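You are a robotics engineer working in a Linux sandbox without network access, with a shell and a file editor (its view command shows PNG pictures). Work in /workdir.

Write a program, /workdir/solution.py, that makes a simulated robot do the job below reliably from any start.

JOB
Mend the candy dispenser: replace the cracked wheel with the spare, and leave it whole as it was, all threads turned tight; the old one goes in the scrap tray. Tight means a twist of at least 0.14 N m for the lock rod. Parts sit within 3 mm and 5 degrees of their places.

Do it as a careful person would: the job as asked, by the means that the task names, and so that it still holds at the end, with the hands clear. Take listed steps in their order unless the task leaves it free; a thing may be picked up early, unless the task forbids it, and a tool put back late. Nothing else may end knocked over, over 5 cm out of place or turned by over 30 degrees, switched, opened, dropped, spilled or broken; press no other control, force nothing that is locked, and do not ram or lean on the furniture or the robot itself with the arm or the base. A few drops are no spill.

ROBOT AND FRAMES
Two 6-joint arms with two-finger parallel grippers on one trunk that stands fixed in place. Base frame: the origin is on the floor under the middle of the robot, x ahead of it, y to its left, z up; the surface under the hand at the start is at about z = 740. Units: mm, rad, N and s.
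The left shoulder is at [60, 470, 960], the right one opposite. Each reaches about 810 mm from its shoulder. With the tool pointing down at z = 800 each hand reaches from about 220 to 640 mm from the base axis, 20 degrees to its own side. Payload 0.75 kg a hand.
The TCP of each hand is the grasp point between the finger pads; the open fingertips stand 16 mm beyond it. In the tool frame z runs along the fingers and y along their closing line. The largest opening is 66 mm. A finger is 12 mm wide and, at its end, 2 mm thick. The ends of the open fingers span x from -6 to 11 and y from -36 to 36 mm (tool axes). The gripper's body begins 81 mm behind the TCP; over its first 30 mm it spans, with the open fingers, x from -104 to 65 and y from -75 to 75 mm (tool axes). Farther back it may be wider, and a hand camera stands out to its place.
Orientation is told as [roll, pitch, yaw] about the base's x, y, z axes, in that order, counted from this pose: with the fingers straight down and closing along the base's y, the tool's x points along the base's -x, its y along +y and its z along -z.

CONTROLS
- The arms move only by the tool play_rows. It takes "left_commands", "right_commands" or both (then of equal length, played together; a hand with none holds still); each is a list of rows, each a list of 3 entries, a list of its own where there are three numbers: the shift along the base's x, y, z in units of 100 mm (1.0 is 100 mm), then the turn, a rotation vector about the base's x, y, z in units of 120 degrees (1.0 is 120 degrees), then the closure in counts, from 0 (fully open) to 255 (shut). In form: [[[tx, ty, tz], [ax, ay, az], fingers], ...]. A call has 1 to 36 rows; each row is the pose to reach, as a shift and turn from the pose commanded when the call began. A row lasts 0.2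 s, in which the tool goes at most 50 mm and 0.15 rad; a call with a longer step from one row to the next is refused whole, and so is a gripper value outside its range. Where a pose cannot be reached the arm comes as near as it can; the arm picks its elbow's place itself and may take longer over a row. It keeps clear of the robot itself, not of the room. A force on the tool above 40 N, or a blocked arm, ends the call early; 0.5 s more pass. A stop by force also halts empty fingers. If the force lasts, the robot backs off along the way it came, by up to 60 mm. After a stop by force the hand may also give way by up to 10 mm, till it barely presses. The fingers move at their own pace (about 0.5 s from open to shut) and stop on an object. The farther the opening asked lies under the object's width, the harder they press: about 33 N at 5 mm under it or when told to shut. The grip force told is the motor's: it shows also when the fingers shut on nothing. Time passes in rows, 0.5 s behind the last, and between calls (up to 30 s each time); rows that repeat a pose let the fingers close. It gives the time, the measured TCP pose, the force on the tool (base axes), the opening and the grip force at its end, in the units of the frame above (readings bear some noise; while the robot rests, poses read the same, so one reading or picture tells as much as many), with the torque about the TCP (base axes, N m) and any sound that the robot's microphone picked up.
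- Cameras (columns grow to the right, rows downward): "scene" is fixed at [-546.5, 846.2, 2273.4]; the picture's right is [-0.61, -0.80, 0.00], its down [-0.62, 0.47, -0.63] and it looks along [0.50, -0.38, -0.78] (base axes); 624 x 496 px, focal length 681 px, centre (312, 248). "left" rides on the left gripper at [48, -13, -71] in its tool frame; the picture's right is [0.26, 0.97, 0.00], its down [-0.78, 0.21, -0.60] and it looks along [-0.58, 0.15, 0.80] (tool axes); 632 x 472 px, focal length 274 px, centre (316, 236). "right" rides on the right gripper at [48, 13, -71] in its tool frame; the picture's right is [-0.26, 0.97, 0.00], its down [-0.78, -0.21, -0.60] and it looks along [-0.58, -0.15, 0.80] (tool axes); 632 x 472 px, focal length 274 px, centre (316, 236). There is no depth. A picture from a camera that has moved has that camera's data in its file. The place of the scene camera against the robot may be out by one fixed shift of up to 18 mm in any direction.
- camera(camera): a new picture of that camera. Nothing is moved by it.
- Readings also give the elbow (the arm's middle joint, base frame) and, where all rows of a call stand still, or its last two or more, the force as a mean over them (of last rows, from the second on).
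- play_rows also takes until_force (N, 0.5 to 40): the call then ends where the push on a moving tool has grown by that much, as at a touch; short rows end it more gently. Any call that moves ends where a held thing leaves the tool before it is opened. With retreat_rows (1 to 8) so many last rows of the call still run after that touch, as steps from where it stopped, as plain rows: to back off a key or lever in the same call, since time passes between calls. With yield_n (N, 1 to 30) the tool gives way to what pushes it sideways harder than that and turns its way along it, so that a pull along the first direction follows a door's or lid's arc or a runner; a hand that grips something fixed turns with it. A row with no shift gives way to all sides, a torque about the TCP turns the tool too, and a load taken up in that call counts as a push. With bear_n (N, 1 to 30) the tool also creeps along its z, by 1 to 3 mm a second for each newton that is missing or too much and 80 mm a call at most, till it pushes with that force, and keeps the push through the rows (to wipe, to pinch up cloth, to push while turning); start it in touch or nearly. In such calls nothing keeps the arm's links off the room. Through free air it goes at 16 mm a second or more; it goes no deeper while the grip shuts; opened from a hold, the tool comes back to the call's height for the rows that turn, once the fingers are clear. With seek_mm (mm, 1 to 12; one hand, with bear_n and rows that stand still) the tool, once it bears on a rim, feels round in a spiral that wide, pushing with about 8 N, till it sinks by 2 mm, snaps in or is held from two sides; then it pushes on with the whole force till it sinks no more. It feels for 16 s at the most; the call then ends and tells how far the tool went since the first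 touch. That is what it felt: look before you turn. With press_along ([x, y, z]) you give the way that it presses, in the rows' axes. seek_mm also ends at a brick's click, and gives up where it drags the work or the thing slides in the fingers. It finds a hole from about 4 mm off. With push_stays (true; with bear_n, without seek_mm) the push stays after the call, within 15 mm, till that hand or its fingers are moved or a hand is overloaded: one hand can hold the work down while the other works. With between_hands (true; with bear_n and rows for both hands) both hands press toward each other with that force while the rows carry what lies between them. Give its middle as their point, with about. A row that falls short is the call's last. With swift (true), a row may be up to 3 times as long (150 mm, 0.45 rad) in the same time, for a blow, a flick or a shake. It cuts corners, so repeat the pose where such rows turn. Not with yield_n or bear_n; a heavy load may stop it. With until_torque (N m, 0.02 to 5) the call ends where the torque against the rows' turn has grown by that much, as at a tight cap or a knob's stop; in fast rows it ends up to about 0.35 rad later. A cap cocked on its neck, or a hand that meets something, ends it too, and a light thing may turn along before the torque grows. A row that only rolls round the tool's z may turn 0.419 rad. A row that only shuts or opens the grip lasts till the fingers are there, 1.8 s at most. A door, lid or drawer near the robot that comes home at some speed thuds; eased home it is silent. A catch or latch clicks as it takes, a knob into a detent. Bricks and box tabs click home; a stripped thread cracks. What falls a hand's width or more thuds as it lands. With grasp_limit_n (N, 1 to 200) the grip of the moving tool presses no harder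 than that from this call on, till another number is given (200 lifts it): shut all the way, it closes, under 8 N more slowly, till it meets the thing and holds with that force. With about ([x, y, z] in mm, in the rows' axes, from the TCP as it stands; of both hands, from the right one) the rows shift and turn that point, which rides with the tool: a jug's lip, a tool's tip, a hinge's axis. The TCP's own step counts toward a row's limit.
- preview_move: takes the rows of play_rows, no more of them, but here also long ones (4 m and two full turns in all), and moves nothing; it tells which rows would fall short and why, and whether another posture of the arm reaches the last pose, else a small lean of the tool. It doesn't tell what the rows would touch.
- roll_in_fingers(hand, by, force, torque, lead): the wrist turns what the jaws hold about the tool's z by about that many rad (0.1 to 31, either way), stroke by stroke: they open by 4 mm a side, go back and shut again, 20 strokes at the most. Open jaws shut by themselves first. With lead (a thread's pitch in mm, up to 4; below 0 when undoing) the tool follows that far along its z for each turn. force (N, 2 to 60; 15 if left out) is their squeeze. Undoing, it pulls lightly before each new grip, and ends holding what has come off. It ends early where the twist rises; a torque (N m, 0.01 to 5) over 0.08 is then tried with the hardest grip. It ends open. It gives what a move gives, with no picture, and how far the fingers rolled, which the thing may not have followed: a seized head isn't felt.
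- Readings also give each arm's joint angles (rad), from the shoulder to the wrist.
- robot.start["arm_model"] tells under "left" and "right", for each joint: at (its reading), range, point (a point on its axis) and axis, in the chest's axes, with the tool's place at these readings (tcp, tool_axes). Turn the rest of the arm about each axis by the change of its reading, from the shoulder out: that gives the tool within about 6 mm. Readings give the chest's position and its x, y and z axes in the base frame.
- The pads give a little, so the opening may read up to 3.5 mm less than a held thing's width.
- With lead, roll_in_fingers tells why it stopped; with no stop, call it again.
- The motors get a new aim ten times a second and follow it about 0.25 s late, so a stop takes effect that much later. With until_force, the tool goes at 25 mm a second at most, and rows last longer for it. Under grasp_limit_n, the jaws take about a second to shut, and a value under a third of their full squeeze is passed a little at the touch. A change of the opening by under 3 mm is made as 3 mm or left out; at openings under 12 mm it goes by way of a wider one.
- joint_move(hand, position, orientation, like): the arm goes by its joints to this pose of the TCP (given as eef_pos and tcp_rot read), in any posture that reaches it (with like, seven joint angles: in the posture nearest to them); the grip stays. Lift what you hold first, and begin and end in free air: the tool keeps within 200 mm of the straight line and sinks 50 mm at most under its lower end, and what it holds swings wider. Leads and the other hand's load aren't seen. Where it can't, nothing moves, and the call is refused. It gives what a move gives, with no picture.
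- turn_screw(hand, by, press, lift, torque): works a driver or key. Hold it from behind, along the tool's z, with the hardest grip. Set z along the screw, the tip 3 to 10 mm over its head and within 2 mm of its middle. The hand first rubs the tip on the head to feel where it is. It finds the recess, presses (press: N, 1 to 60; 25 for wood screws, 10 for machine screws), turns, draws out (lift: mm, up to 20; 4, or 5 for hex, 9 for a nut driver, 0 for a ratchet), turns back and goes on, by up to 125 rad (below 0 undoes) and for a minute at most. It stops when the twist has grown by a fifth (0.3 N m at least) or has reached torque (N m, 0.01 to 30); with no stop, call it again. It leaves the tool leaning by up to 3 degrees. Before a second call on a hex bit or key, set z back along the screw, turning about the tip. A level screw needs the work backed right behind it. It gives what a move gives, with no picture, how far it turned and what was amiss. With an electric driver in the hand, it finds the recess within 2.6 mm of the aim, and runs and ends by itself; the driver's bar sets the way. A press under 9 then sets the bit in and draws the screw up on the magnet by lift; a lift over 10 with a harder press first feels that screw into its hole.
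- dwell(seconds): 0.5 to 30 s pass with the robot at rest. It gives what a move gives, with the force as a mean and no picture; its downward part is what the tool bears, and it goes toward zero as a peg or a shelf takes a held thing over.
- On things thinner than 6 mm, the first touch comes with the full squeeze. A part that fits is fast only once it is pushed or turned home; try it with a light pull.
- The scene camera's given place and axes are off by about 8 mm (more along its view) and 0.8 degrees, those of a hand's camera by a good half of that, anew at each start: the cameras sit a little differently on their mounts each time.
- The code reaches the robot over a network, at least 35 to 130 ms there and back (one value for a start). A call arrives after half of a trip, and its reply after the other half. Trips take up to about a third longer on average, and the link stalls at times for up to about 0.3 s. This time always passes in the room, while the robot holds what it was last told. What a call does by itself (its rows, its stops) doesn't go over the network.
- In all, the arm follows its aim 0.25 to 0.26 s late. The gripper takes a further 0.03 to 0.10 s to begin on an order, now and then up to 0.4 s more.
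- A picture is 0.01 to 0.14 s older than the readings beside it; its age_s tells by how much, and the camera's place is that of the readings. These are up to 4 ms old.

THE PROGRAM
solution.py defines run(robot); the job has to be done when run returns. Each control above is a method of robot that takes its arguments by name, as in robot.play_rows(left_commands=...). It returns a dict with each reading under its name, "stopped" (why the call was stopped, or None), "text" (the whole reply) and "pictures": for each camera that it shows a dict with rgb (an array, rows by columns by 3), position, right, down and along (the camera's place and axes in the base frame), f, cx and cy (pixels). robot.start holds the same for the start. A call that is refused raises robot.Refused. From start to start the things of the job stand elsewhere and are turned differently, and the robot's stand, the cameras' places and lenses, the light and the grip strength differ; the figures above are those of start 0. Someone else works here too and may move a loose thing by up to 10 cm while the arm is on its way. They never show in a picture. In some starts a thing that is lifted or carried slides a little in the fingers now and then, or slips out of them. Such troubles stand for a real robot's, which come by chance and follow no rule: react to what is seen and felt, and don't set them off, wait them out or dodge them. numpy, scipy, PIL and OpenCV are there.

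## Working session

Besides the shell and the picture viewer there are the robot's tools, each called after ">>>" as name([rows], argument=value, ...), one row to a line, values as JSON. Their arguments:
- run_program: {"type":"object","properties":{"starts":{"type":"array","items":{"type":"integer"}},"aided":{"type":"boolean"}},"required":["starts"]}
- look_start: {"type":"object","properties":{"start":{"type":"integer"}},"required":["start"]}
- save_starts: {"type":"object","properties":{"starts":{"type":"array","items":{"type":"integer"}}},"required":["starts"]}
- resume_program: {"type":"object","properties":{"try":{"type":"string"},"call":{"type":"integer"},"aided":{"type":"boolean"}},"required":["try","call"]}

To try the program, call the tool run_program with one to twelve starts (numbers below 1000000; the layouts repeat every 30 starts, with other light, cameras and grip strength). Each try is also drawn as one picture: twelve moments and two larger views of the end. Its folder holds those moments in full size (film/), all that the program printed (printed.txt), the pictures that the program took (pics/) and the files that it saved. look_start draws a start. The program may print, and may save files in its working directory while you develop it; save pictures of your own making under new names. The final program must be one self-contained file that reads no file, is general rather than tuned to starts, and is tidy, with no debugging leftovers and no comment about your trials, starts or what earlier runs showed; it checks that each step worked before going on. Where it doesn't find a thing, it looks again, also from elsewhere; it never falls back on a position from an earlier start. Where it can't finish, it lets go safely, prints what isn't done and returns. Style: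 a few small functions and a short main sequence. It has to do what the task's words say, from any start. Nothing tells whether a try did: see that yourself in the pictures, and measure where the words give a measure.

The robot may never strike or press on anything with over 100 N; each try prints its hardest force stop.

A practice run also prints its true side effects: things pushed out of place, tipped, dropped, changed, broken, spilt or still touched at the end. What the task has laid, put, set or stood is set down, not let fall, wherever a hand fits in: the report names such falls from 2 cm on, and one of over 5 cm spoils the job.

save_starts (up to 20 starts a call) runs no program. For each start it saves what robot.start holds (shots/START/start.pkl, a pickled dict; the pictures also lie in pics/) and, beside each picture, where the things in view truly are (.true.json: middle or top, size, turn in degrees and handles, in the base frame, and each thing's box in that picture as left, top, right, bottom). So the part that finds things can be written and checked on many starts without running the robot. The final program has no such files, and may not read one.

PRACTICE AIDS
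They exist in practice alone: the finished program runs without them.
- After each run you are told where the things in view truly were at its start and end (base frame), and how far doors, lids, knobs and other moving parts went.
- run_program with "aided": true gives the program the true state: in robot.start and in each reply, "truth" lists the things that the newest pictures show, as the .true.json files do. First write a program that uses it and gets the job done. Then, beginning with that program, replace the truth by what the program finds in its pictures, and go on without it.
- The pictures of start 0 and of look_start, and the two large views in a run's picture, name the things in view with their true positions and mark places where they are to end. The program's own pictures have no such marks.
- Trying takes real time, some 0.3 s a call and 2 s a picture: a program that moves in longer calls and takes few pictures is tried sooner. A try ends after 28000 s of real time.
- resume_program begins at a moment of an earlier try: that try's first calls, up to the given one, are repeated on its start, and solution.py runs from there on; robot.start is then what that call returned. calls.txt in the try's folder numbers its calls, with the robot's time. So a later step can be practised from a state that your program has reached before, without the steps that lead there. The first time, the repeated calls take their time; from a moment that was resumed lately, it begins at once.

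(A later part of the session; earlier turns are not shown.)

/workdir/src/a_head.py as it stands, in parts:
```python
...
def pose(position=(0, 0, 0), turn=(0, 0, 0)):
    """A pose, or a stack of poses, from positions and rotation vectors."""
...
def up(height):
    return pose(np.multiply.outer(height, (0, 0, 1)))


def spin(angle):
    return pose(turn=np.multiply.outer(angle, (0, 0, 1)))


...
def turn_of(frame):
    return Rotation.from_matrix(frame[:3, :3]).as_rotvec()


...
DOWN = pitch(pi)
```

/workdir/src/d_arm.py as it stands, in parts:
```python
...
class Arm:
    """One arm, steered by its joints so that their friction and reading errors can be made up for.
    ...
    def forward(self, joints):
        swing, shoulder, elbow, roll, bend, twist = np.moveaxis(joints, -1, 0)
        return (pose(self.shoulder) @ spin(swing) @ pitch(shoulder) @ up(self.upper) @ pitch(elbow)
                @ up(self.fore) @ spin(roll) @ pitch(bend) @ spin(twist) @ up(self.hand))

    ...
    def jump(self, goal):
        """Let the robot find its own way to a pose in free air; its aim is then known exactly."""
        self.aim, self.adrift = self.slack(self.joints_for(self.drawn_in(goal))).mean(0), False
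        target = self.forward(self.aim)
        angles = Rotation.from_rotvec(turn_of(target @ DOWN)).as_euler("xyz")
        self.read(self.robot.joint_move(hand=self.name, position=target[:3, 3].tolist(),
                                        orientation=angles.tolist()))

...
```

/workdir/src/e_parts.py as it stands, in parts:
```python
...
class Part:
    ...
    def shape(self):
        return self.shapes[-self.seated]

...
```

```bash
cd /workdir; cat dev/wrap.py; cat dev/tt.sh dev/lg.sh dev/sum.sh
```

```text
# ==== DEBUG WRAPPER (development only) ====
import pickle as _pk, time as _tm, traceback as _tb, functools as _ft, sys as _sys
np.set_printoptions(precision=1, suppress=True, linewidth=200)
_S = dict(n=0, clock=0, depth=0, pic=-1, truth={}, quiet=0)
_L = open('log.txt', 'w')
def _say(*a): print(f"{_S['n']:3d} {_S['clock']:6.1f}", ' ' * _S['depth'], *a, file=_L, flush=True)
def _f(W): return f'{W[:3,3]}{np.degrees(W[:2,2])}y{np.degrees(yaw_of(W if W[2,2]>0 else W@DOWN)):.1f}'
def _r(x):
    if isinstance(x, np.ndarray): return _f(x) if x.shape == (4, 4) else f'<{len(x)}>' if x.size > 8 else str(x)
    if isinstance(x, (tuple, list, set)): return '(' + ' '.join(_r(v) for v in x) + ')' if len(x) < 5 else f'<{len(x)}>'
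    if isinstance(x, float): return f'{x:.2f}'
    if isinstance(x, Shape): return next((k for k, v in globals().items() if v is x), ('DISC_' if x.period > 6 else 'WHEEL_') + next(k for k in 'RED BROWN WHITE GREY BRIGHT GLASS YELLOW PLAIN'.split() if (globals()[k] == x.outline['tint'][0]).all() or k == 'PLAIN'))
    if isinstance(x, (Bench, Picture)): return ''
    return getattr(x, 'name', getattr(x, '__name__', str(x)))
class _Robot:
    def __init__(s, r): s.r = r; s.start = r.start; s.Refused = r.Refused
    def __getattr__(s, k):
        if k.startswith('__'): raise AttributeError(k)
        def call(**kw):
            rep = getattr(s.r, k)(**kw); _S['n'] += 1; _S['clock'] = rep.get('clock', _S['clock']); _S['rep'] = rep
            if rep.get('stopped'): _say('STOPPED', rep['stopped'])
            for key in rep:
                if 'sound' in key or 'hear' in key: _say('SOUND', rep[key])
            for t in rep.get('truth', []) or []:
                if 'centre' in t:
                    v = np.r_[t['centre'], t['yaw'], t['tilt']]; o = _S['truth'].get(t['name'])
                    if o is None or np.abs(o - v).max() > .5: _say('TRUE', t['name'], v)
                    _S['truth'][t['name']] = v
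            return rep
        return call
def _trace(owner, name, after=None, head=True):
    g = globals() if owner is None else None
    fn = g.get(name) if g else getattr(owner, name, None)
    if fn is None: return
    @_ft.wraps(fn)
    def w(*a, **k):
        if head: _say(name, *[_r(x) for x in a], k or ''); _S['depth'] += 1
        try: out = fn(*a, **k)
        except Trouble as e:
            if not hasattr(e, 'said'): e.said = 1; _say('TROUBLE', e)
            raise
        finally: _S['depth'] -= head
        if after: after(out, *a, **k)
        elif out is not None: _say(name, '->', _r(out))
        return out
    if g: g[name] = w
    else: setattr(owner, name, w)
def _pic(p, arm):
    _S['pic'] += 1; p.n = _S['pic']
    cv2.imwrite(f'p{p.n:03d}.png', p.raw[..., ::-1])
    _pk.dump(dict(camera=p.camera, tool=arm.tool, mount=arm.mount, width=arm.width, f=p.focal, c=p.centre, arm=arm.name, joints=arm.joints, error=arm.error, truth=dict(_S['truth'])), open(f'p{p.n:03d}.pk', 'wb'))
    _say(f'PIC {p.n}', arm.name, _f(arm.tool), 'err', np.degrees(arm.error[1:6]), f'{arm.error[6]:.1f}')
def _fit(out, p, sh, g, *a, **k):
    _pk.dump((getattr(p, 'n', -1), _r(sh), inv(p.camera) @ g, inv(p.camera) @ out[1], out[0], a), open('fits.pk', 'ab'))
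    if out[0] > .45 or a[0] < 4: _say(' fit', _r(sh), _r(out), 'd', (out[1] - g)[:3, 3], 'c%.2f' % p.contrast(inv(p.camera) @ out[1], sh.outline, sh.gap))
_trace(Picture, '__init__', lambda o, p, d, *a: setattr(p, 'raw', d['rgb']), False)
_trace(Arm, 'picture', _pic, False)
_trace(None, 'fit', _fit, False)
_trace(Arm, 'follow', lambda o, a, path, touching=False: _say('go', len(path), _f(a.tool), 'miss', (a.tool - path[-1])[:3, 3], 'F%.0f' % norm(_S['rep'][a.name + '_ft_force'])), False)
_trace(Arm, 'jaws', lambda o, a, w, **k: _say('jaws', w, a.width, _f(a.tool), 'F%.0f' % norm(_S['rep'][a.name + '_ft_force'])), False)
_trace(Arm, 'twist', lambda o, a, ang, *b, **k: _say(f'twist {ang:.2f} at {a.joints[5]:.3f} mz {a.torque} w {a.width}', _f(a.tool)), False)
for _n in 'survey locate glance'.split(): _trace(Bench, _n)
for _n in 'plan pick set_down set_aside fetch scrap put_back knob_rise take_off_lid tighten_rod recover line_up enter sits_home snug turn_over stand_up'.split(): _trace(None, _n)
_run = run
def run(robot):
    t = _tm.process_time()
    try: _run(_Robot(robot))
    except Exception: _say(_tb.format_exc()); print(_tb.format_exc().splitlines()[-1])
    _say('END cpu', _tm.process_time() - t)
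_survey = Bench.survey
def _limited(self, sought):
    if self.surveys >= 3: raise RuntimeError('too many surveys (dev limit)')
    return _survey(self, sought)
Bench.survey = _limited
#!/bin/bash
# tightening summary: per twist: angle, torque, z, base yaw, rod yaw rel. to base
for r in "$@"; do echo "== $r"; awk -v from="${FROM:-tighten_rod}" -v to="${TO:-zzzz}" '{l=$0} /TRUE candy dispenser base/{sub(/.*\[/,"",l); split(l,a," "); b=a[4]+0} /TRUE lock rod/{sub(/.*\[/,"",l); split(l,a," "); y=a[4]+0; z=a[3]-900} $0~from{on=1} $0~to{exit} on&&/knob_rise ->/{printf "RISE%s ",$5} on&&/STOPPED/{printf "STOP "} on&&/twist/&&$10<40{sub(/.* w [0-9.]* \[/,"",l); sub(/\].*/,"",l); split(l,a," "); printf "[%s %s z%.0f b%d r%d/%d] ",$4,$8,a[3]-900,b,(y-b+720)%360,z}' /workdir/runs/$r/log.txt; echo; done
#!/bin/bash
# lg.sh run from to [exclude-regex]
awk -v a=$2 -v b=$3 '$1+0>=a && $1+0<=b' /workdir/runs/$1/log.txt | grep -Ev "${4:-^$}" | sed 's/candy dispenser //; s/  */ /g; s/\[ /[/g' | cut -c1-150
#!/bin/bash
for r in /workdir/runs/$1_start*; do echo "== $(basename $r) $(date -r $r/p000.png +%H:%M)-$(date -r $r/log.txt +%H:%M) $(tail -1 $r/log.txt)"; grep -E "TROUBLE|STOPPED|SOUND" $r/log.txt | sed 's/  */ /g; s/TROUBLE //' | cut -c1-70 | head -${2:-12} | tr '\n' ';'; echo; done
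```

```bash
cd /workdir; cat src/b_vision.py src/c_shapes.py; cat dev/off.py
```

```text
# ---------------------------------------------------------------- seeing

EDGE = np.dtype([("at", float, 3), ("along", float, 3), ("tint", float, 3),
                 ("side", float), ("rounding", float)])
NEAR, FAR = 1, -1

# How the colour on the inner side of an edge tends to differ from that on its outer side.
PLAIN, BRIGHT, WHITE, GREY, GLASS = np.array([[0, 0, 0], [0, 1, 0], [0, 0, 1], [1, -2, 1], [-2, 0, 0]])
RED, BROWN, YELLOW, BLUE = np.array([[1, -1, 0], [.7, -1.4, 0], [1, 0, -1], [-1, 0, 1]])


def ring(radius, height, tint, count, side=0, middle=(0, 0), rounding=0):
    """Points on a level circle; with a side, only its near or far half shows as an edge."""
    angle = np.arange(count) * 2 * pi / count
    edges = np.zeros(count, EDGE)
    edges["at"] = radius * np.c_[np.cos(angle), np.sin(angle), 0 * angle] + (*middle, height)
    edges["along"] = np.c_[-np.sin(angle), np.cos(angle), 0 * angle]
    edges["tint"], edges["side"], edges["rounding"] = tint, side, rounding
    return edges


def line(start, end, tint, count, side=0):
    span = np.subtract(end, start)
    edges = np.zeros(count, EDGE)
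    edges["at"] = start + np.outer(np.linspace(.12, .88, count), span)
    edges["along"], edges["tint"], edges["side"] = span / norm(span), tint, side
    return edges


def polygon(corners, height, tint, count, side=0):
    corners = [(*corner, height) for corner in corners]
    return np.concatenate([line(start, end, tint, count, side)
                           for start, end in zip(corners, corners[1:] + corners[:1])])


def around(radius, *degrees):
    return [(radius * np.cos(angle), radius * np.sin(angle)) for angle in np.radians(degrees)]


def outward(edges):
    return np.cross(edges["along"], (0, 0, 1))


def sample(image, pixels):
    rows = np.clip(pixels, -9, 9999).reshape(-1, pixels.shape[-2], 2).astype(np.float32)
    values = np.concatenate([cv2.remap(image, rows[first:first + 30000], None, cv2.INTER_LINEAR)
                             for first in range(0, len(rows), 30000)])
    return values.reshape(pixels.shape[:-1] + image.shape[2:])


class Picture:
    """A picture, with a mask of where it is clear of the fingers and of what they hold."""

    def __init__(self, data, arm=None):
        self.rgb = cv2.GaussianBlur(np.float32(data["rgb"]), (0, 0), .8)
        self.focal, self.centre = data["f"], np.array([data["cx"], data["cy"]]) - .5
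        axes = np.transpose([data["right"], data["down"], data["along"]])
        self.given = pose(data["position"], turn_of(axes))
        self.clear = np.zeros(self.rgb.shape[:2], np.float32)
        self.clear[4:-4, 4:-4] = 1
        self.arm, self.joints = arm, arm.joints if arm else None

    @property
    def camera(self):
        return self.arm.true_pose(self.joints) @ self.arm.mount if self.arm else self.given

    def project(self, points):
        return points[..., :2] / np.maximum(points[..., 2:], 1) * self.focal + self.centre

    def shows(self, pixels):
        return sample(self.clear, pixels) > .5

    def hide(self, points):
        hull = cv2.convexHull(self.project(points).clip(-5000, 5000).astype(np.int32))
        cv2.fillConvexPoly(self.clear, hull, 0)
        cv2.polylines(self.clear, [hull], True, 0, 7)

    def contrast(self, seen, edges, gap):
        """From -1 to 1 for each pose: whether the colours differ across the edges as they should."""
        inner, outer = (self.project(moved(seen, edges["at"] + shift * outward(edges)))
                        for shift in (-gap, gap))
        change = ((sample(self.rgb, inner) - sample(self.rgb, outer)) * edges["tint"]).sum(-1)
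        shown = self.shows(inner) & self.shows(outer)
        return (np.tanh(change / 25) * shown).sum(-1) / np.maximum(shown.sum(-1), .6 * len(edges))

    def edges_near(self, pixels, normals, tint, reach):
        """How far along each normal the likeliest edge lies, and how much it counts."""
        steps = np.arange(-reach - .5, reach + .6, .5)
        probes = pixels[:, None] + steps[:, None] * normals[:, None]
        change = (sample(self.rgb, probes + .8 * normals[:, None])
                  - sample(self.rgb, probes - .8 * normals[:, None]))
        any_change = norm(change, axis=-1) * np.where(tint.any(1), .15, .6)[:, None]
        strength = np.maximum((change * tint[:, None]).sum(-1), any_change)
        before, here, after = strength[:, :-2], strength[:, 1:-1], strength[:, 2:]
        score = here * (here >= before) * (here > after) * np.exp(-.5 * (steps[1:-1] / reach) ** 2)
        best = np.arange(len(pixels)), score.argmax(1)
        fraction = (before - after)[best] / np.minimum((before - 2 * here + after)[best], -1e-6)
        return (steps[1:-1][best[1]] + .25 * np.clip(fraction, -1, 1),
                np.minimum(here[best] / 15, 1) * (score[best] > 3))


@dataclass
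class Shape:
    """A thing's edges about the middle of its foot; the outline is what it is searched by."""
    outline: np.ndarray
    details: tuple = ()
    solids: tuple = ()          # upright cylinders (radius, foot, top) that hide edges
    period: float = 0           # the turn after which it looks the same; 0 if it is round
    twins: tuple = (0,)         # the turns by which it is easily mistaken
    gap: float = 4              # how far in and out of the outline the search compares colours
    contrast: float = .55       # what it has to find there at the least

    @property
    def edges(self):
        return np.concatenate([self.outline, *self.details])

    @property
    def middle(self):
        return self.outline["at"][:, 2].mean()

    def nudge(self, change):
        """A shift and a turn about the outline's middle, as a pose."""
        return pose(change[..., :3] + (0, 0, self.middle), change[..., 3:]) @ up(-self.middle)

    def in_sight(self, eye):
        """The edges that show from a point; on a rounded wall, where the view grazes it."""
        edges = self.edges
        out, rounding = outward(edges), edges["rounding"][:, None]
        core = edges["at"] - rounding * out
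        across, above = ((eye - core) * out).sum(1, keepdims=True), (eye - core)[:, 2:]
        graze = np.arctan2(above, across) - np.arccos(
            np.minimum(rounding / np.hypot(across, above), 1))
        edges["at"] = core + rounding * (np.cos(graze) * out + np.sin(graze) * (0, 0, 1))
        keep = (edges["side"] * across[:, 0] >= 0) & (np.abs(graze * rounding)[:, 0] < 20)
        at, ray = edges["at"], eye - edges["at"]
        for radius, foot, top in self.solids:
            enter, leave = np.sort([(foot - at[:, 2]) / ray[:, 2], (top - at[:, 2]) / ray[:, 2]], 0)
            nearest = -(at * ray)[:, :2].sum(1) / ((ray * ray)[:, :2].sum(1) + 1e-9)
            passes = at + np.clip(nearest, np.maximum(enter, 0), leave)[:, None] * ray
            keep &= (leave < .003) | (norm(passes[:, :2], axis=1) > radius + 1)
        return edges[keep]


def fit_from(picture, shape, guess, spread, change, reaches):
    """Draw a shape onto the picture's edges; gives the share of them that it meets, and its pose."""
    start = inv(picture.camera) @ guess
    for reach in reaches:
        seen = start @ shape.nudge(change)
        edges = shape.in_sight(inv(seen)[:3, 3])
        edges = edges[picture.shows(picture.project(moved(seen, edges["at"])))]
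        if len(edges) < .2 * len(shape.edges):
            return 0.0, guess
        pixels = picture.project(moved(seen, edges["at"]))
        tangents = picture.project(moved(seen, edges["at"] + .05 * edges["along"])) - pixels
        normals = tangents[:, ::-1] * (1, -1) / (norm(tangents, axis=1)[:, None] + 1e-12)
        offsets, weights = picture.edges_near(pixels, normals, edges["tint"], reach)
        shifted = picture.project(moved(start @ shape.nudge(change + 1e-4 * np.eye(6)), edges["at"]))
        slopes = ((shifted - pixels) * normals).sum(-1) / 1e-4
        step = np.zeros(6)
        for _ in range(5):
            trusted = slopes * weights / ((reach / 2) ** 2 + 4 * (offsets - step @ slopes) ** 2)
            step = np.linalg.solve(trusted @ slopes.T + np.diag(spread ** -2),
                                   trusted @ offsets - change / spread ** 2)
        change += step
    share = np.mean((np.abs(offsets - step @ slopes) < 1) & (weights > 0))
    return share, guess @ shape.nudge(change)


def fit(picture, shape, guess, shift, lift, tilt, reaches=(10, 7, 5, 3, 2, 2)):
    """The best of several fits that start round a guess, which may be off by about so much."""
    spread = np.array([shift, shift, lift, tilt, tilt, .2 if shape.period else 1e-4])
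    best = 0.0, guess
    for change in np.r_[np.zeros((1, 6)), np.random.default_rng(0).normal(0, .6, (15, 6))] * spread:
        best = max(best, fit_from(picture, shape, guess, spread, change, reaches), key=itemgetter(0))
        if best[0] > .88:
            break
    return best


def candidates(picture, shape, near, span):
    """The likeliest poses of a shape within a span of a pose, at the same height."""
    steps = np.arange(-span, span + 1, 5)
    grid = pose(np.stack(np.meshgrid(steps, steps, 0), -1)[:, :, 0]) @ near
    seen, score = inv(picture.camera) @ grid, np.zeros(grid.shape[:2])
    in_view = picture.shows(picture.project(moved(seen, shape.outline["at"][::24]))).any(-1)
    if in_view.any():
        score[in_view] = picture.contrast(seen[in_view], shape.outline[::5], shape.gap)
    score = ndimage.gaussian_filter(score, shape.gap / 6)
    peaks = (score == ndimage.maximum_filter(score, 7)) & (score > .15)
    return grid[peaks][np.argsort(-score[peaks])[:3]]


def best_turn(picture, shape, guess):
    turned = guess @ spin(np.linspace(-.5, .5, 61) * shape.period)
    return turned[picture.contrast(inv(picture.camera) @ turned, shape.edges, shape.gap / 2).argmax()]


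def bare_table(picture, points):
    """Where a picture has the hue that most of these points on the table show."""
    rgb = cv2.blur(picture.rgb, (5, 5)) + 1
    hue = np.log(rgb[..., ::2] / rgb[..., 1:2])
    pixels = picture.project(moved(inv(picture.camera), points))
    usual = np.median(sample(hue, pixels)[picture.shows(pixels)], 0)
    return picture.clear * (rgb[..., 1] > 60) * (norm((hue - usual) / (.06, .08), axis=-1) < 1)


def finger_edges(width):
    corners = np.array([[[15.6, 16.9, -18.3], [8.2, 2.1, 17.3]], [[7.1, 0, 17.1], [-2.1, 0, 17.1]],
                        [[-.2, -.4, 20.6], [-22.6, 5.7, -42.6]]]) + (0, width / 2, 0)
    return np.concatenate([line(*(ends * (1, side, 1))[::side], -BRIGHT, count)
                           for side in (1, -1) for ends, count in zip(corners, (25, 10, 25))])


def finger_hulls(width):
    hull = np.array([[-2, 0, 17.5], [8.5, 0, 17.5], [8.5, 2.5, 17.5], [19, 25, -36], [20, 5, -36],
                     [24.5, 28, -44], [27, 29, -55], [24, 7, -66], [-28, 25, -66], [-28, 7.5, -60]])
    return [(hull + (0, width / 2, 0)) * (1, side, 1) for side in (1, -1)]


# ---------------------------------------------------------------- the parts' shapes

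def wheel_shape(tint):
    pockets = [ring(9.1, height, -tint, 30, side, middle)
               for middle in around(25.5, 0, 120, 240) for height, side in ((7, NEAR), (0, FAR))]
    return Shape(np.r_[ring(39, 0, tint, 72, NEAR), ring(39, 7, tint, 72, FAR)],
                 (ring(12, 22, PLAIN, 40), ring(3.45, 22, -BRIGHT, 20), *pockets),
                 ((12, 7, 22),), 2 * pi / 3, contrast=.25)


def disc_shape(tint):
    block = [(-14.6, -39.7), (14.6, -39.7), (14.6, -29.9), (-14.6, -29.9)]
    holes = [ring(12.2, 3, -tint, 30, middle=middle) for middle in around(28, 34.4, 145.6)]
    return Shape(ring(46, 3, tint, 96),
                 (ring(12, 18, PLAIN, 40), polygon(block, 7.6, BLUE, 8, FAR),
                  polygon(block, 3, BLUE, 8, NEAR), *holes),
                 ((12, 3, 18),), 2 * pi, contrast=.4)


OCTAGON = around(16.7, *range(0, 360, 45))
OBLONG = [(-70, -60), (70, -60), (70, 60), (-70, 60)]

KNOB = Shape(np.r_[polygon(OCTAGON, 0, -RED, 6, NEAR), polygon(OCTAGON, 15, -RED, 6, FAR)],
             period=pi / 4)
LID = Shape(np.r_[ring(55, 6, RED, 96, NEAR), ring(55, 8.2, RED, 96, FAR)],
            (ring(19, 28, PLAIN, 40, NEAR), ring(19, 14, PLAIN, 40, NEAR)))
GLASS_RIM = np.r_[ring(63.2, 41.4, GLASS, 96, NEAR, rounding=52), ring(51.7, 84, GLASS, 96, FAR)]
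GLASS_INSIDE = ring(60.2, 41.4, GLASS, 96, NEAR, rounding=52), ring(47.8, 84, -GLASS, 96, NEAR)
GLOBE = Shape(np.r_[GLASS_RIM, ring(48.3, 0, -GLASS, 96)],
              (*GLASS_INSIDE, ring(51.3, 0, -GLASS, 48, FAR)), contrast=.15)
SEATED_GLOBE = Shape(GLASS_RIM, GLASS_INSIDE)
BASE = Shape(ring(52.7, 101.3, RED, 96), (ring(57.7, 103.4, PLAIN, 36), ring(41, 92, -RED, 72)))
TRAY = Shape(np.r_[polygon(OBLONG, 0, YELLOW, 16, NEAR), polygon(OBLONG, 26, YELLOW, 16, FAR)],
             period=pi, twins=(0, pi / 2), gap=22, contrast=.75)


# offline helpers: load the real program from src and old experiment pictures
import sys,glob,pickle,types,numpy as np,cv2
from v0 import draw,save,truth
np.set_printoptions(precision=2,suppress=True,linewidth=170)
S=types.ModuleType('sol'); sys.modules['sol']=S
src=''.join(open(f).read() for f in sorted(glob.glob('/workdir/src/[a-z]_*.py')))
open('/workdir/dev/sol.py','w').write(src); exec(compile(src,'/workdir/dev/sol.py','exec'),S.__dict__)
from sol import *
def old(f):
    d=pickle.load(open(f+'.pkl','rb')); (n,p),=d['r']['pictures'].items(); pic=Picture(p); tool,mount=pickle.load(open(f+'.T','rb')); pic.given=tool@mount; pic.tool=tool; pic.raw=p['rgb']
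    for h in finger_hulls(d['last'][n+'_width']): pic.hide(moved(inv(mount),h))
    pic.truth={t['name'].split()[-1]:t for t in d['r'].get('truth',[]) if 'centre' in t}; return pic
def overlay(pic,items,k=2,crop=None):
    im=cv2.resize(np.uint8(getattr(pic,'raw',pic.rgb)),None,fx=k,fy=k,interpolation=cv2.INTER_CUBIC)
    for (sh,W),col in zip(items,[(0,255,255),(255,0,255),(255,255,0),(0,0,255)]*5):
        T=inv(pic.camera)@W; u=pic.project(moved(T,sh.in_sight(inv(T)[:3,3])['at'])); draw(im,u[pic.shows(u)],col,k)
    if crop:
        sh,W=items[0]; u=(pic.project(moved(inv(pic.camera)@W,sh.edges['at'])).mean(0)*k).astype(int); u=np.clip(u,0,[im.shape[1],im.shape[0]])+crop; im=cv2.copyMakeBorder(im,crop,crop,crop,crop,0); im=im[u[1]-crop:u[1]+crop,u[0]-crop:u[0]+crop]
    return im
def fmt(W): return f'{W[:3,3]} {np.degrees(W[:2,2]).round(1)} y{np.degrees(yaw_of(W)):.1f}'
def bundle(pics,Ws,model,th,free,spread,iters=4):
    th=dict(th); spread=np.array(spread,float); W0=list(Ws)
    for it in range(iters):
        H=np.eye(len(free))*1e-1; g=np.zeros(len(free)); R=[]; reach=4 if it<2 else 2
        for i,p in enumerate(pics):
            sh=model(th); s,Ws[i]=fit_from(p,sh,W0[i],spread,np.zeros(6),(5,4,reach)); T=inv(p.camera)@Ws[i]; eye=inv(T)[:3,3]; e=sh.in_sight(eye)
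            u=p.project(moved(T,e['at'])); t=p.project(moved(T,e['at']+.05*e['along']))-u; n=t[:,::-1]*(1,-1)/norm(t,axis=1)[:,None]
            r,w=p.edges_near(u,n,e['tint'],reach); w=w*p.shows(u)/(1+(r/(reach/3))**2); R.append(r[w>0])
            A=np.array([((p.project(moved(T@pose(x[:3],x[3:]),e['at']))-u)*n).sum(1)/1e-4 for x in 1e-4*np.eye(6)]).T
            B=np.array([((p.project(moved(T,model({**th,k:th[k]+1e-6}).in_sight(eye)['at']))-u)*n).sum(1)/1e-6 for k in free]).T
            Ai=inv((A.T*w)@A+np.diag(spread**-2)); BA=(B.T*w)@A; H+=(B.T*w)@B-BA@Ai@BA.T; g+=B.T@(w*r)
        for k,d in zip(free,np.linalg.solve(H,g)): th[k]+=d
    print({k:f'{th[k]:.2f}+-{s*.4:.2f}' for k,s in zip(free,np.sqrt(np.diag(inv(H))))},'med',np.median(np.abs(np.concatenate(R))).round(2))
    return th
def new(run,n):
    run=glob.glob(f'/workdir/runs/{run}')[0]; d=pickle.load(open(f'{run}/p{n:03d}.pk','rb')); rgb=cv2.imread(f'{run}/p{n:03d}.png')[...,::-1].copy(); C=d['camera']
    p=Picture(dict(rgb=rgb,f=d['f'],cx=d['c'][0]+.5,cy=d['c'][1]+.5,position=C[:3,3],right=C[:3,0],down=C[:3,1],along=C[:3,2])); p.raw=rgb; p.d=d; p.tool=d['tool']
    for h in finger_hulls(d['width']): p.hide(moved(inv(d['mount']),h))
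    return p
def fits(run):
    f=open(f'/workdir/runs/{run}/fits.pk','rb'); out=[]
    while True:
        try: out.append(pickle.load(f))
        except EOFError: return out
def shape_named(n): return S.__dict__[n] if n in S.__dict__ else S.__dict__[n.split('_')[0].lower()+'_shape'](S.__dict__[(n+'_WHITE').split('_')[1]])
def allfits(*pre):
    import os
    for run in sorted(os.listdir('/workdir/runs')):
        if any(run.startswith(a) for a in pre) and os.path.exists(f'/workdir/runs/{run}/fits.pk'):
            for f in fits(run): yield (run,)+f
```

```bash
cd /workdir; grep -n "pick left spare" runs/035_start16/log.txt | head; n=$(grep "pick left spare" runs/035_start16/log.txt | head -1 | awk '{print $1}'); dev/lg.sh 035_start16 $((n-6)) $((n+22)) 'fit' | head -60; ls runs/035_start16 | head -20
```

```text
 1 2.0 TRUE base [383. 72. 802. -84. 0.]
 1 2.0 TRUE spare [222. 15. 751. -135. 0.]
 1 2.0 TRUE brush disc [394. 73. 843. -84. 0.]
 1 2.0 TRUE globe [394. 73. 876. -84. 0.]
 1 2.0 TRUE lid [394. 73. 926. -84. 0.]
 1 2.0 TRUE lock rod [394. 73. 908. -84. 0.]
 1 2.0 TRUE cracked wheel [394. 73. 821. -84. 0.]
 1 2.0 TRUE scrap tray [352. -244. 753. -117. 0.]
 2 3.7 survey (lid spare wheel scrap tray) 
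 3 6.5 go 6 [420.2 -439.8 1068.6][-0.1 0.1]y0.3 miss [0.2 0.2 -1.4] F16
 4 6.5 PIC 0 right [420.2 -439.8 1068.6][-0.1 0.1]y0.3 err [0. 0. 0. 0. 0.] 0.0
 5 11.2 go 14 [420.1 -200. 1069.7][-0.1 -0.4]y0.3 miss [0.1 0. -0.3] F21
 6 11.2 PIC 1 right [420.1 -200. 1069.7][-0.1 -0.4]y0.3 err [0. 0. 0. 0. 0.] 0.0
 7 14.6 TRUE leaflet [638. 120. 873. -80. 0.]
 7 14.6 go 9 [316.6 -24.8 1069.8][-0.1 -0.1]y-0.5 miss [0.8 -0.2 -0.2] F29
 8 14.6 PIC 2 right [316.6 -24.8 1069.8][-0.1 -0.1]y-0.5 err [0. 0. 0. 0. 0.] 0.0
 9 18.4 go 9 [229.5 -159.6 1071.3][0.2 0.1]y-0.2 miss [-0.5 0.4 1.3] F15
 10 18.4 PIC 3 right [229.5 -159.6 1071.3][0.2 0.1]y-0.2 err [-0.2 -0.1 -2.7 -0. -0. ] 0.7
 11 23.1 go 13 [320.1 -319.5 1070.4][-0. 0.3]y0.2 miss [0.1 0.5 0.4] F14
 12 23.1 PIC 4 right [320.1 -319.5 1070.4][-0. 0.3]y0.2 err [-0.1 0.1 -4.1 -0.7 0.8] -0.3
 13 26.7 go 10 [230.5 -469.3 1069.9][0.1 -0.1]y-0.3 miss [0.5 0.7 -0.1] F10
 14 26.7 PIC 5 right [230.5 -469.3 1069.9][0.1 -0.1]y-0.3 err [-0.1 -0.1 -4. -0.9 0.8] 0.6
 15 30.8 go 6 [419.6 440.1 1070.1][0. 0.]y-0.0 miss [-0.4 0.1 0.1] F15
 16 30.8 PIC 6 left [419.6 440.1 1070.1][0. 0.]y-0.0 err [0. 0. 0. 0. 0.] 0.0
 17 35.1 go 11 [420. 200.3 1070.3][-0.1 0.4]y-0.0 miss [0. 0.3 0.3] F20
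 18 35.1 PIC 7 left [420. 200.3 1070.3][-0.1 0.4]y-0.0 err [0. 0. 0. 0. 0.] 0.0
 19 39.2 go 9 [317.2 24.7 1070.5][0. -0.1]y0.3 miss [1.3 0.2 0.5] F9
 20 39.2 PIC 8 left [317.2 24.7 1070.5][0. -0.1]y0.3 err [0. 0. 0. 0. 0.] 0.0
 21 42.9 go 9 [229.7 160.4 1070.5][0.2 -0. ]y0.1 miss [-0.3 0.4 0.5] F15
 22 42.9 PIC 9 left [229.7 160.4 1070.5][0.2 -0. ]y0.1 err [-0. -0. 2.1 0.4 0. ] 0.2
calls.txt
film
film.png
fits.pk
log.txt
p000.pk
p000.png
p001.pk
p001.png
p002.pk
p002.png
p003.pk
p003.png
p004.pk
p004.png
p005.pk
p005.png
p006.pk
p006.png
p007.pk
```

```bash
cd /workdir; dev/tt.sh 035_start0 035_start2 035_start3 | cut -c1-2500
```

```text
== 035_start0
RISE(4.37 [4.71 0.04 z65 b-28 r87/13] [4.71 0.08 z64 b-29 r179/12] [4.71 0.11 z64 b-30 r271/12] [4.71 0.04 z63 b-32 r3/11] [2.60 0.08 z63 b-32 r214/10] [0.04 0.04 z63 b-32 r212/10] [1.97 0.03 z63 b-30 r97/10] [0.04 0.07 z63 b-30 r94/10] [2.60 0.09 z63 b-32 r308/10] [0.04 0.1 z63 b-32 r306/10] [2.03 0.03 z63 b-32 r189/10] [0.04 0.08 z63 b-32 r187/10] [2.60 0.13 z63 b-33 r38/9] [0.04 0.13 z63 b-33 r36/9] [2.04 0.04 z63 b-33 r279/9] [0.04 0.03 z63 b-33 r277/9] [2.60 0.13 z63 b-34 r129/9] [0.04 0.11 z63 b-34 r127/9] STOP [2.03 -0.18 z63 b-46 r103/9] [0.04 0.34 z63 b-46 r103/9] [0.04 0.08 z63 b-50 r103/9] STOP [1.32 -0.06 z63 b-60 r103/8] [0.04 0.36 z63 b-60 r103/8] RISE(0.77 
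== 035_start2
RISE(4.42 [4.71 0.09 z67 b-112 r92/13] [4.71 0.05 z66 b-112 r182/12] [4.71 0.04 z66 b-112 r272/11] [4.71 0.09 z65 b-113 r3/11] [2.60 0.08 z65 b-113 r214/10] [0.04 0.03 z65 b-113 r211/10] [2.21 0.06 z65 b-113 r85/10] [0.04 0.03 z65 b-113 r83/10] [2.60 0.07 z63 b-114 r295/10] [0.04 0.06 z63 b-114 r292/10] [2.03 0.06 z62 b-115 r177/9] [0.04 0.06 z62 b-115 r175/9] [2.60 0.08 z66 b-115 r26/9] [0.04 0.08 z66 b-115 r23/9] [2.03 0.06 z65 b-115 r267/8] [0.04 0.05 z65 b-115 r265/8] [2.60 0.06 z62 b-115 r116/8] [0.04 0.05 z62 b-115 r113/8] STOP [2.03 -0.19 z62 b-118 r81/8] [0.04 0.22 z62 b-118 r81/8] [0.04 0.67 z62 b-118 r81/8] RISE(-1.14 
== 035_start3
RISE(5.20 [4.71 0.06 z65 b-143 r91/14] [4.71 0.07 z65 b-144 r183/13] [4.71 0.11 z65 b-145 r274/13] [4.71 0.05 z64 b-145 r4/12] [4.71 0.07 z64 b-146 r94/11] [4.71 0.09 z63 b-146 r184/10] [2.60 0.11 z63 b-146 r36/10] [0.04 0.07 z63 b-146 r33/10] [1.86 0.04 z63 b-146 r287/10] [0.04 0.03 z63 b-146 r284/10] [2.60 0.09 z63 b-146 r135/9] [0.04 0.02 z63 b-146 r133/9] [2.03 0.07 z63 b-146 r16/9] [0.04 0.06 z63 b-146 r14/9] [2.60 0.05 z63 b-146 r225/9] [0.04 0.04 z63 b-146 r223/9] [2.03 0.06 z62 b-146 r107/8] [0.04 0.08 z62 b-146 r104/8] STOP [2.60 -0.26 z62 b-147 r351/8] [0.04 0.24 z62 b-147 r351/8] [0.04 0.29 z62 b-147 r349/8] [0.04 0.3 z62 b-147 r347/8] [0.04 0.32 z62 b-147 r345/8] [0.04 0.3 z62 b-147 r342/8] [0.04 0.33 z62 b-147 r340/8] [0.04 0.64 z62 b-147 r340/8] RISE(-0.26 
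```

```bash
cd /workdir; n=$(grep "pick .*spare" runs/035_start16/log.txt | head -1 | awk '{print $1}'); dev/lg.sh 035_start16 $((n-3)) $((n+16)) 'fit' | head -40; sed -n "$((n)),$((n+8))p" runs/035_start16/calls.txt | cut -c1-400
```

```text
158 357.4 jaws 66.0 66.0 [380.8 99.4 921.9][-0. 0.3]y-49.1 F5
159 357.4 PIC 32 left [380.8 99.4 921.9][-0. 0.3]y-49.1 err [0.1 0.1 2.3 0.2 -1.7] 0.9
159 357.4 fetch left spare wheel <3> 
159 357.4 plan left spare wheel <3> 
159 357.4 plan -> ([-1.1 -2.8 26. ][-0. -0.]y-112.5 [396.8 80.7 810. ][0. 0.]y39.9)
159 357.4 locate left spare wheel 
160 361.5 go 13 [217.3 42.9 971.4][0.1 -0.1]y-69.7 miss [0.4 0.9 0.4] F19
161 361.5 PIC 33 left [217.3 42.9 971.4][0.1 -0.1]y-69.7 err [0.1 0.1 2.3 0.2 -1.7] 1.2
161 361.5 plan left spare wheel <3> 
161 361.5 plan -> ([-0. -3. 26.][-0. -0.]y-90.0 [396.8 80.7 810. ][0. 0.]y39.9)
161 361.5 pick left spare wheel [-0. -3. 26.][-0. -0.]y-90.0 
162 365.5 go 18 [224.6 17.1 833.9][0.1 -0.2]y-105.0 miss [-0.7 0.1 35.7] F6
163 365.5 PIC 34 left [224.6 17.1 833.9][0.1 -0.2]y-105.0 err [0.1 0.1 2.3 0.2 -1.7] 1.1
164 366.9 jaws 41.3 41.1 [223.2 21.1 855.8][-0.4 1.3]y-105.0 F8
165 369.1 go 5 [224.7 17. 834.6][0. -0.]y-104.9 miss [-0.5 0.4 33.6] F6
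166 371.7 go 11 [224.4 17.9 806.9][-0. 0.]y-104.8 miss [-0.7 1.4 40.9] F6
167 373.9 go 4 [223. 21.3 813.6][-0.3 0.9]y-104.9 miss [-2.2 4.8 32.6] F4
168 376.1 go 8 [223.6 19.2 810.3][-0.3 0.6]y-104.8 miss [-1.6 2.7 44.3] F6
169 378.1 go 4 [223. 21.3 820. ][-0.5 1.2]y-104.6 miss [-2.2 4.7 39. ] F5
170 381.0 go 9 [223.2 21.1 810.7][-0.3 0.9]y-104.5 miss [-1.9 4.6 44.7] F7
171 383.2 go 5 [223. 21.7 823.4][-0.4 1.2]y-104.7 miss [-2.2 5.1 42.4] F5
172 386.4 go 10 [223.4 20.7 810.8][-0.4 1.1]y-104.7 miss [-1.8 4.2 44.7] F6
173 388.5 go 5 [223.1 21.7 822.7][-0.4 1.2]y-104.9 miss [-2.1 5.1 41.7] F6
174 391.7 go 10 [223.4 21. 809.3][-0.2 0.6]y-104.9 miss [-1.8 4.5 43.3] F5
175 393.7 go 4 [222.4 23.9 820.8][-0.6 1.7]y-105.0 miss [-2.8 7.3 39.7] F5
176 396.6 go 9 [223.4 21.4 810.1][-0.4 1.1]y-105.0 miss [-1.8 4.9 44. ] F5
176 396.6 recover row 1 steps farther than a row can; nothing moved 
176 396.6 recover row 1 steps farther than a row can; nothing moved 
176 396.6 recover row 1 steps farther than a row can; nothing moved 
176 396.6 recover row 1 steps farther than a row can; nothing moved 
176 396.6 recover row 1 steps farther than a row can; nothing moved 
161 361.6 s camera
162 365.5 s play_rows
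163 365.5 s camera
164 366.9 s play_rows
165 369.1 s play_rows
166 371.7 s play_rows
167 373.9 s play_rows
168 376.1 s play_rows
169 378.1 s play_rows
```

```bash
cd /workdir; ls runs/035_start16/film; cd dev; python3 - <<'E'
import cv2,glob,numpy as np
f=sorted(glob.glob('/workdir/runs/035_start16/film/*'))
print(f)
a=cv2.imread(f[-1]); b=cv2.imread('/workdir/runs/035_start16/p034.png'); print(a.shape,b.shape)
h=max(a.shape[0],b.shape[0])
pad=lambda i: cv2.copyMakeBorder(i,0,h-i.shape[0],0,0,0)
cv2.imwrite('/workdir/m.png',np.hstack([pad(a),pad(b)]))
E
```

```text
00_0s.png
01_23s.png
02_58s.png
03_80s.png
04_100s.png
05_125s.png
06_153s.png
07_197s.png
08_233s.png
09_286s.png
10_356s.png
11_407s.png
['/workdir/runs/035_start16/film/00_0s.png', '/workdir/runs/035_start16/film/01_23s.png', '/workdir/runs/035_start16/film/02_58s.png', '/workdir/runs/035_start16/film/03_80s.png', '/workdir/runs/035_start16/film/04_100s.png', '/workdir/runs/035_start16/film/05_125s.png', '/workdir/runs/035_start16/film/06_153s.png', '/workdir/runs/035_start16/film/07_197s.png', '/workdir/runs/035_start16/film/08_233s.png', '/workdir/runs/035_start16/film/09_286s.png', '/workdir/runs/035_start16/film/10_356s.png', '/workdir/runs/035_start16/film/11_407s.png']
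(400, 640, 3) (472, 632, 3)
```

View /workdir/runs/035_start16/film.png

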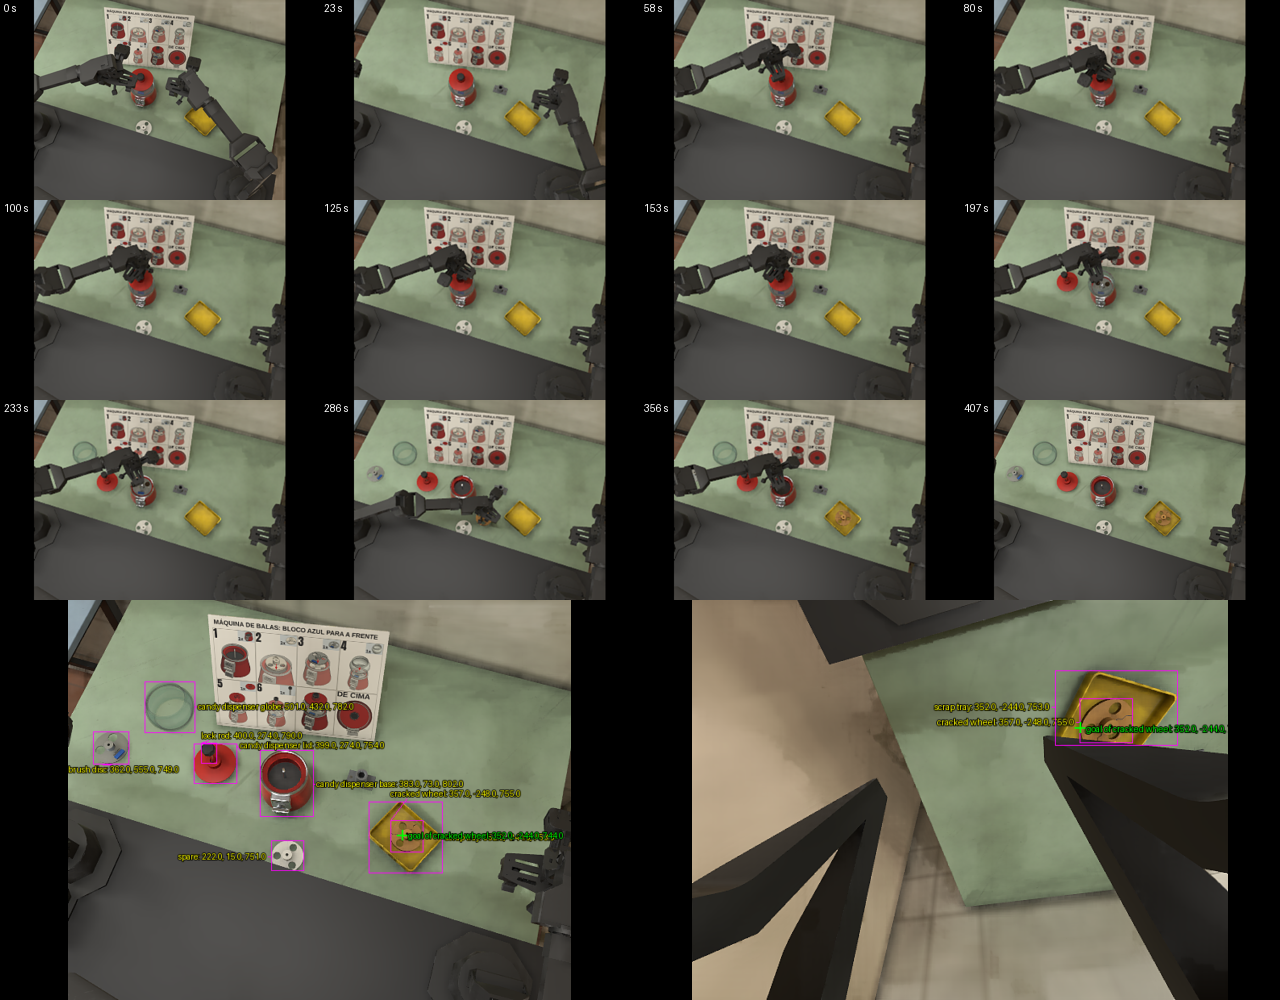

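```bash
cd /workdir; cp solution.py /tmp/keep_solution.py; cat src/a_head.py src/b_vision.py src/c_shapes.py src/d_arm.py > solution.py; cat >> solution.py <<'E'

def run(robot):
    L=open('log.txt','w')
    arm=Arm(robot,'left'); other=Arm(robot,'right')
    other.jump(pose((230,-470,1070))@DOWN)
    arm.jump(pose((300,100,1070))@DOWN)
    start=arm.forward(arm.aim)
    def prev(*T):
        rows=[[((t-start)[:3,3]/100).tolist(),(turn_of(t@inv(start))/radians(120)).tolist(),0] for t in T]
        return robot.preview_move(left_commands=rows)
    first=True
    for y in (15,250):
      for yaw in (-150,-105,-60,-15,30,75):
        for x in (200,220,240,260,280,300):
            T=pose((x,y,766))@spin(radians(yaw))@DOWN
            try: r=prev(up(200)@T,T)
            except Exception as e: print(y,yaw,x,'ERR',e,file=L); continue
            if first: print(r,file=L); first=False
            print(y,yaw,x,r['text'][:260].replace('\n',' | '),file=L,flush=True)
E
```

```text
(no output)
```

>>> run_program(starts=[16], aided=true)

```text
start 16: the program ran to its end; ended at 7 s after 74 calls; force stops 0; side effects: none; picture: runs/036_start16/film.png
truly, at the start (base frame, mm): candy dispenser base middle [383.0, 72.0, 802.0], turned -84.0 degrees; spare middle [222.0, 15.0, 751.0], turned -135.0 degrees; brush disc middle [394.0, 73.0, 843.0], turned -84.0 degrees; candy dispenser globe middle [394.0, 73.0, 876.0], turned -84.0 degrees; candy dispenser lid middle [394.0, 73.0, 926.0], turned -84.0 degrees; lock rod middle [394.0, 73.0, 908.0], turned -84.0 degrees; cracked wheel middle [394.0, 73.0, 821.0], turned -84.0 degrees; scrap tray top [352.0, -244.0, 744.0], turned -117.0 degrees; scrap tray middle [352.0, -244.0, 753.0], turned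 -117.0 degrees
truly, at the end (base frame, mm): candy dispenser base middle [383.0, 72.0, 802.0], turned -84.0 degrees; spare middle [222.0, 15.0, 751.0], turned -135.0 degrees; brush disc middle [394.0, 73.0, 843.0], turned -84.0 degrees; candy dispenser globe middle [394.0, 73.0, 876.0], turned -84.0 degrees; candy dispenser lid middle [394.0, 73.0, 926.0], turned -84.0 degrees; lock rod middle [394.0, 73.0, 908.0], turned -84.0 degrees; scrap tray top [352.0, -244.0, 744.0], turned -117.0 degrees; scrap tray middle [352.0, -244.0, 753.0], turned -117.0 degrees; leaflet middle [638.0, 120.0, 873.0], turned -80.0 degrees
```

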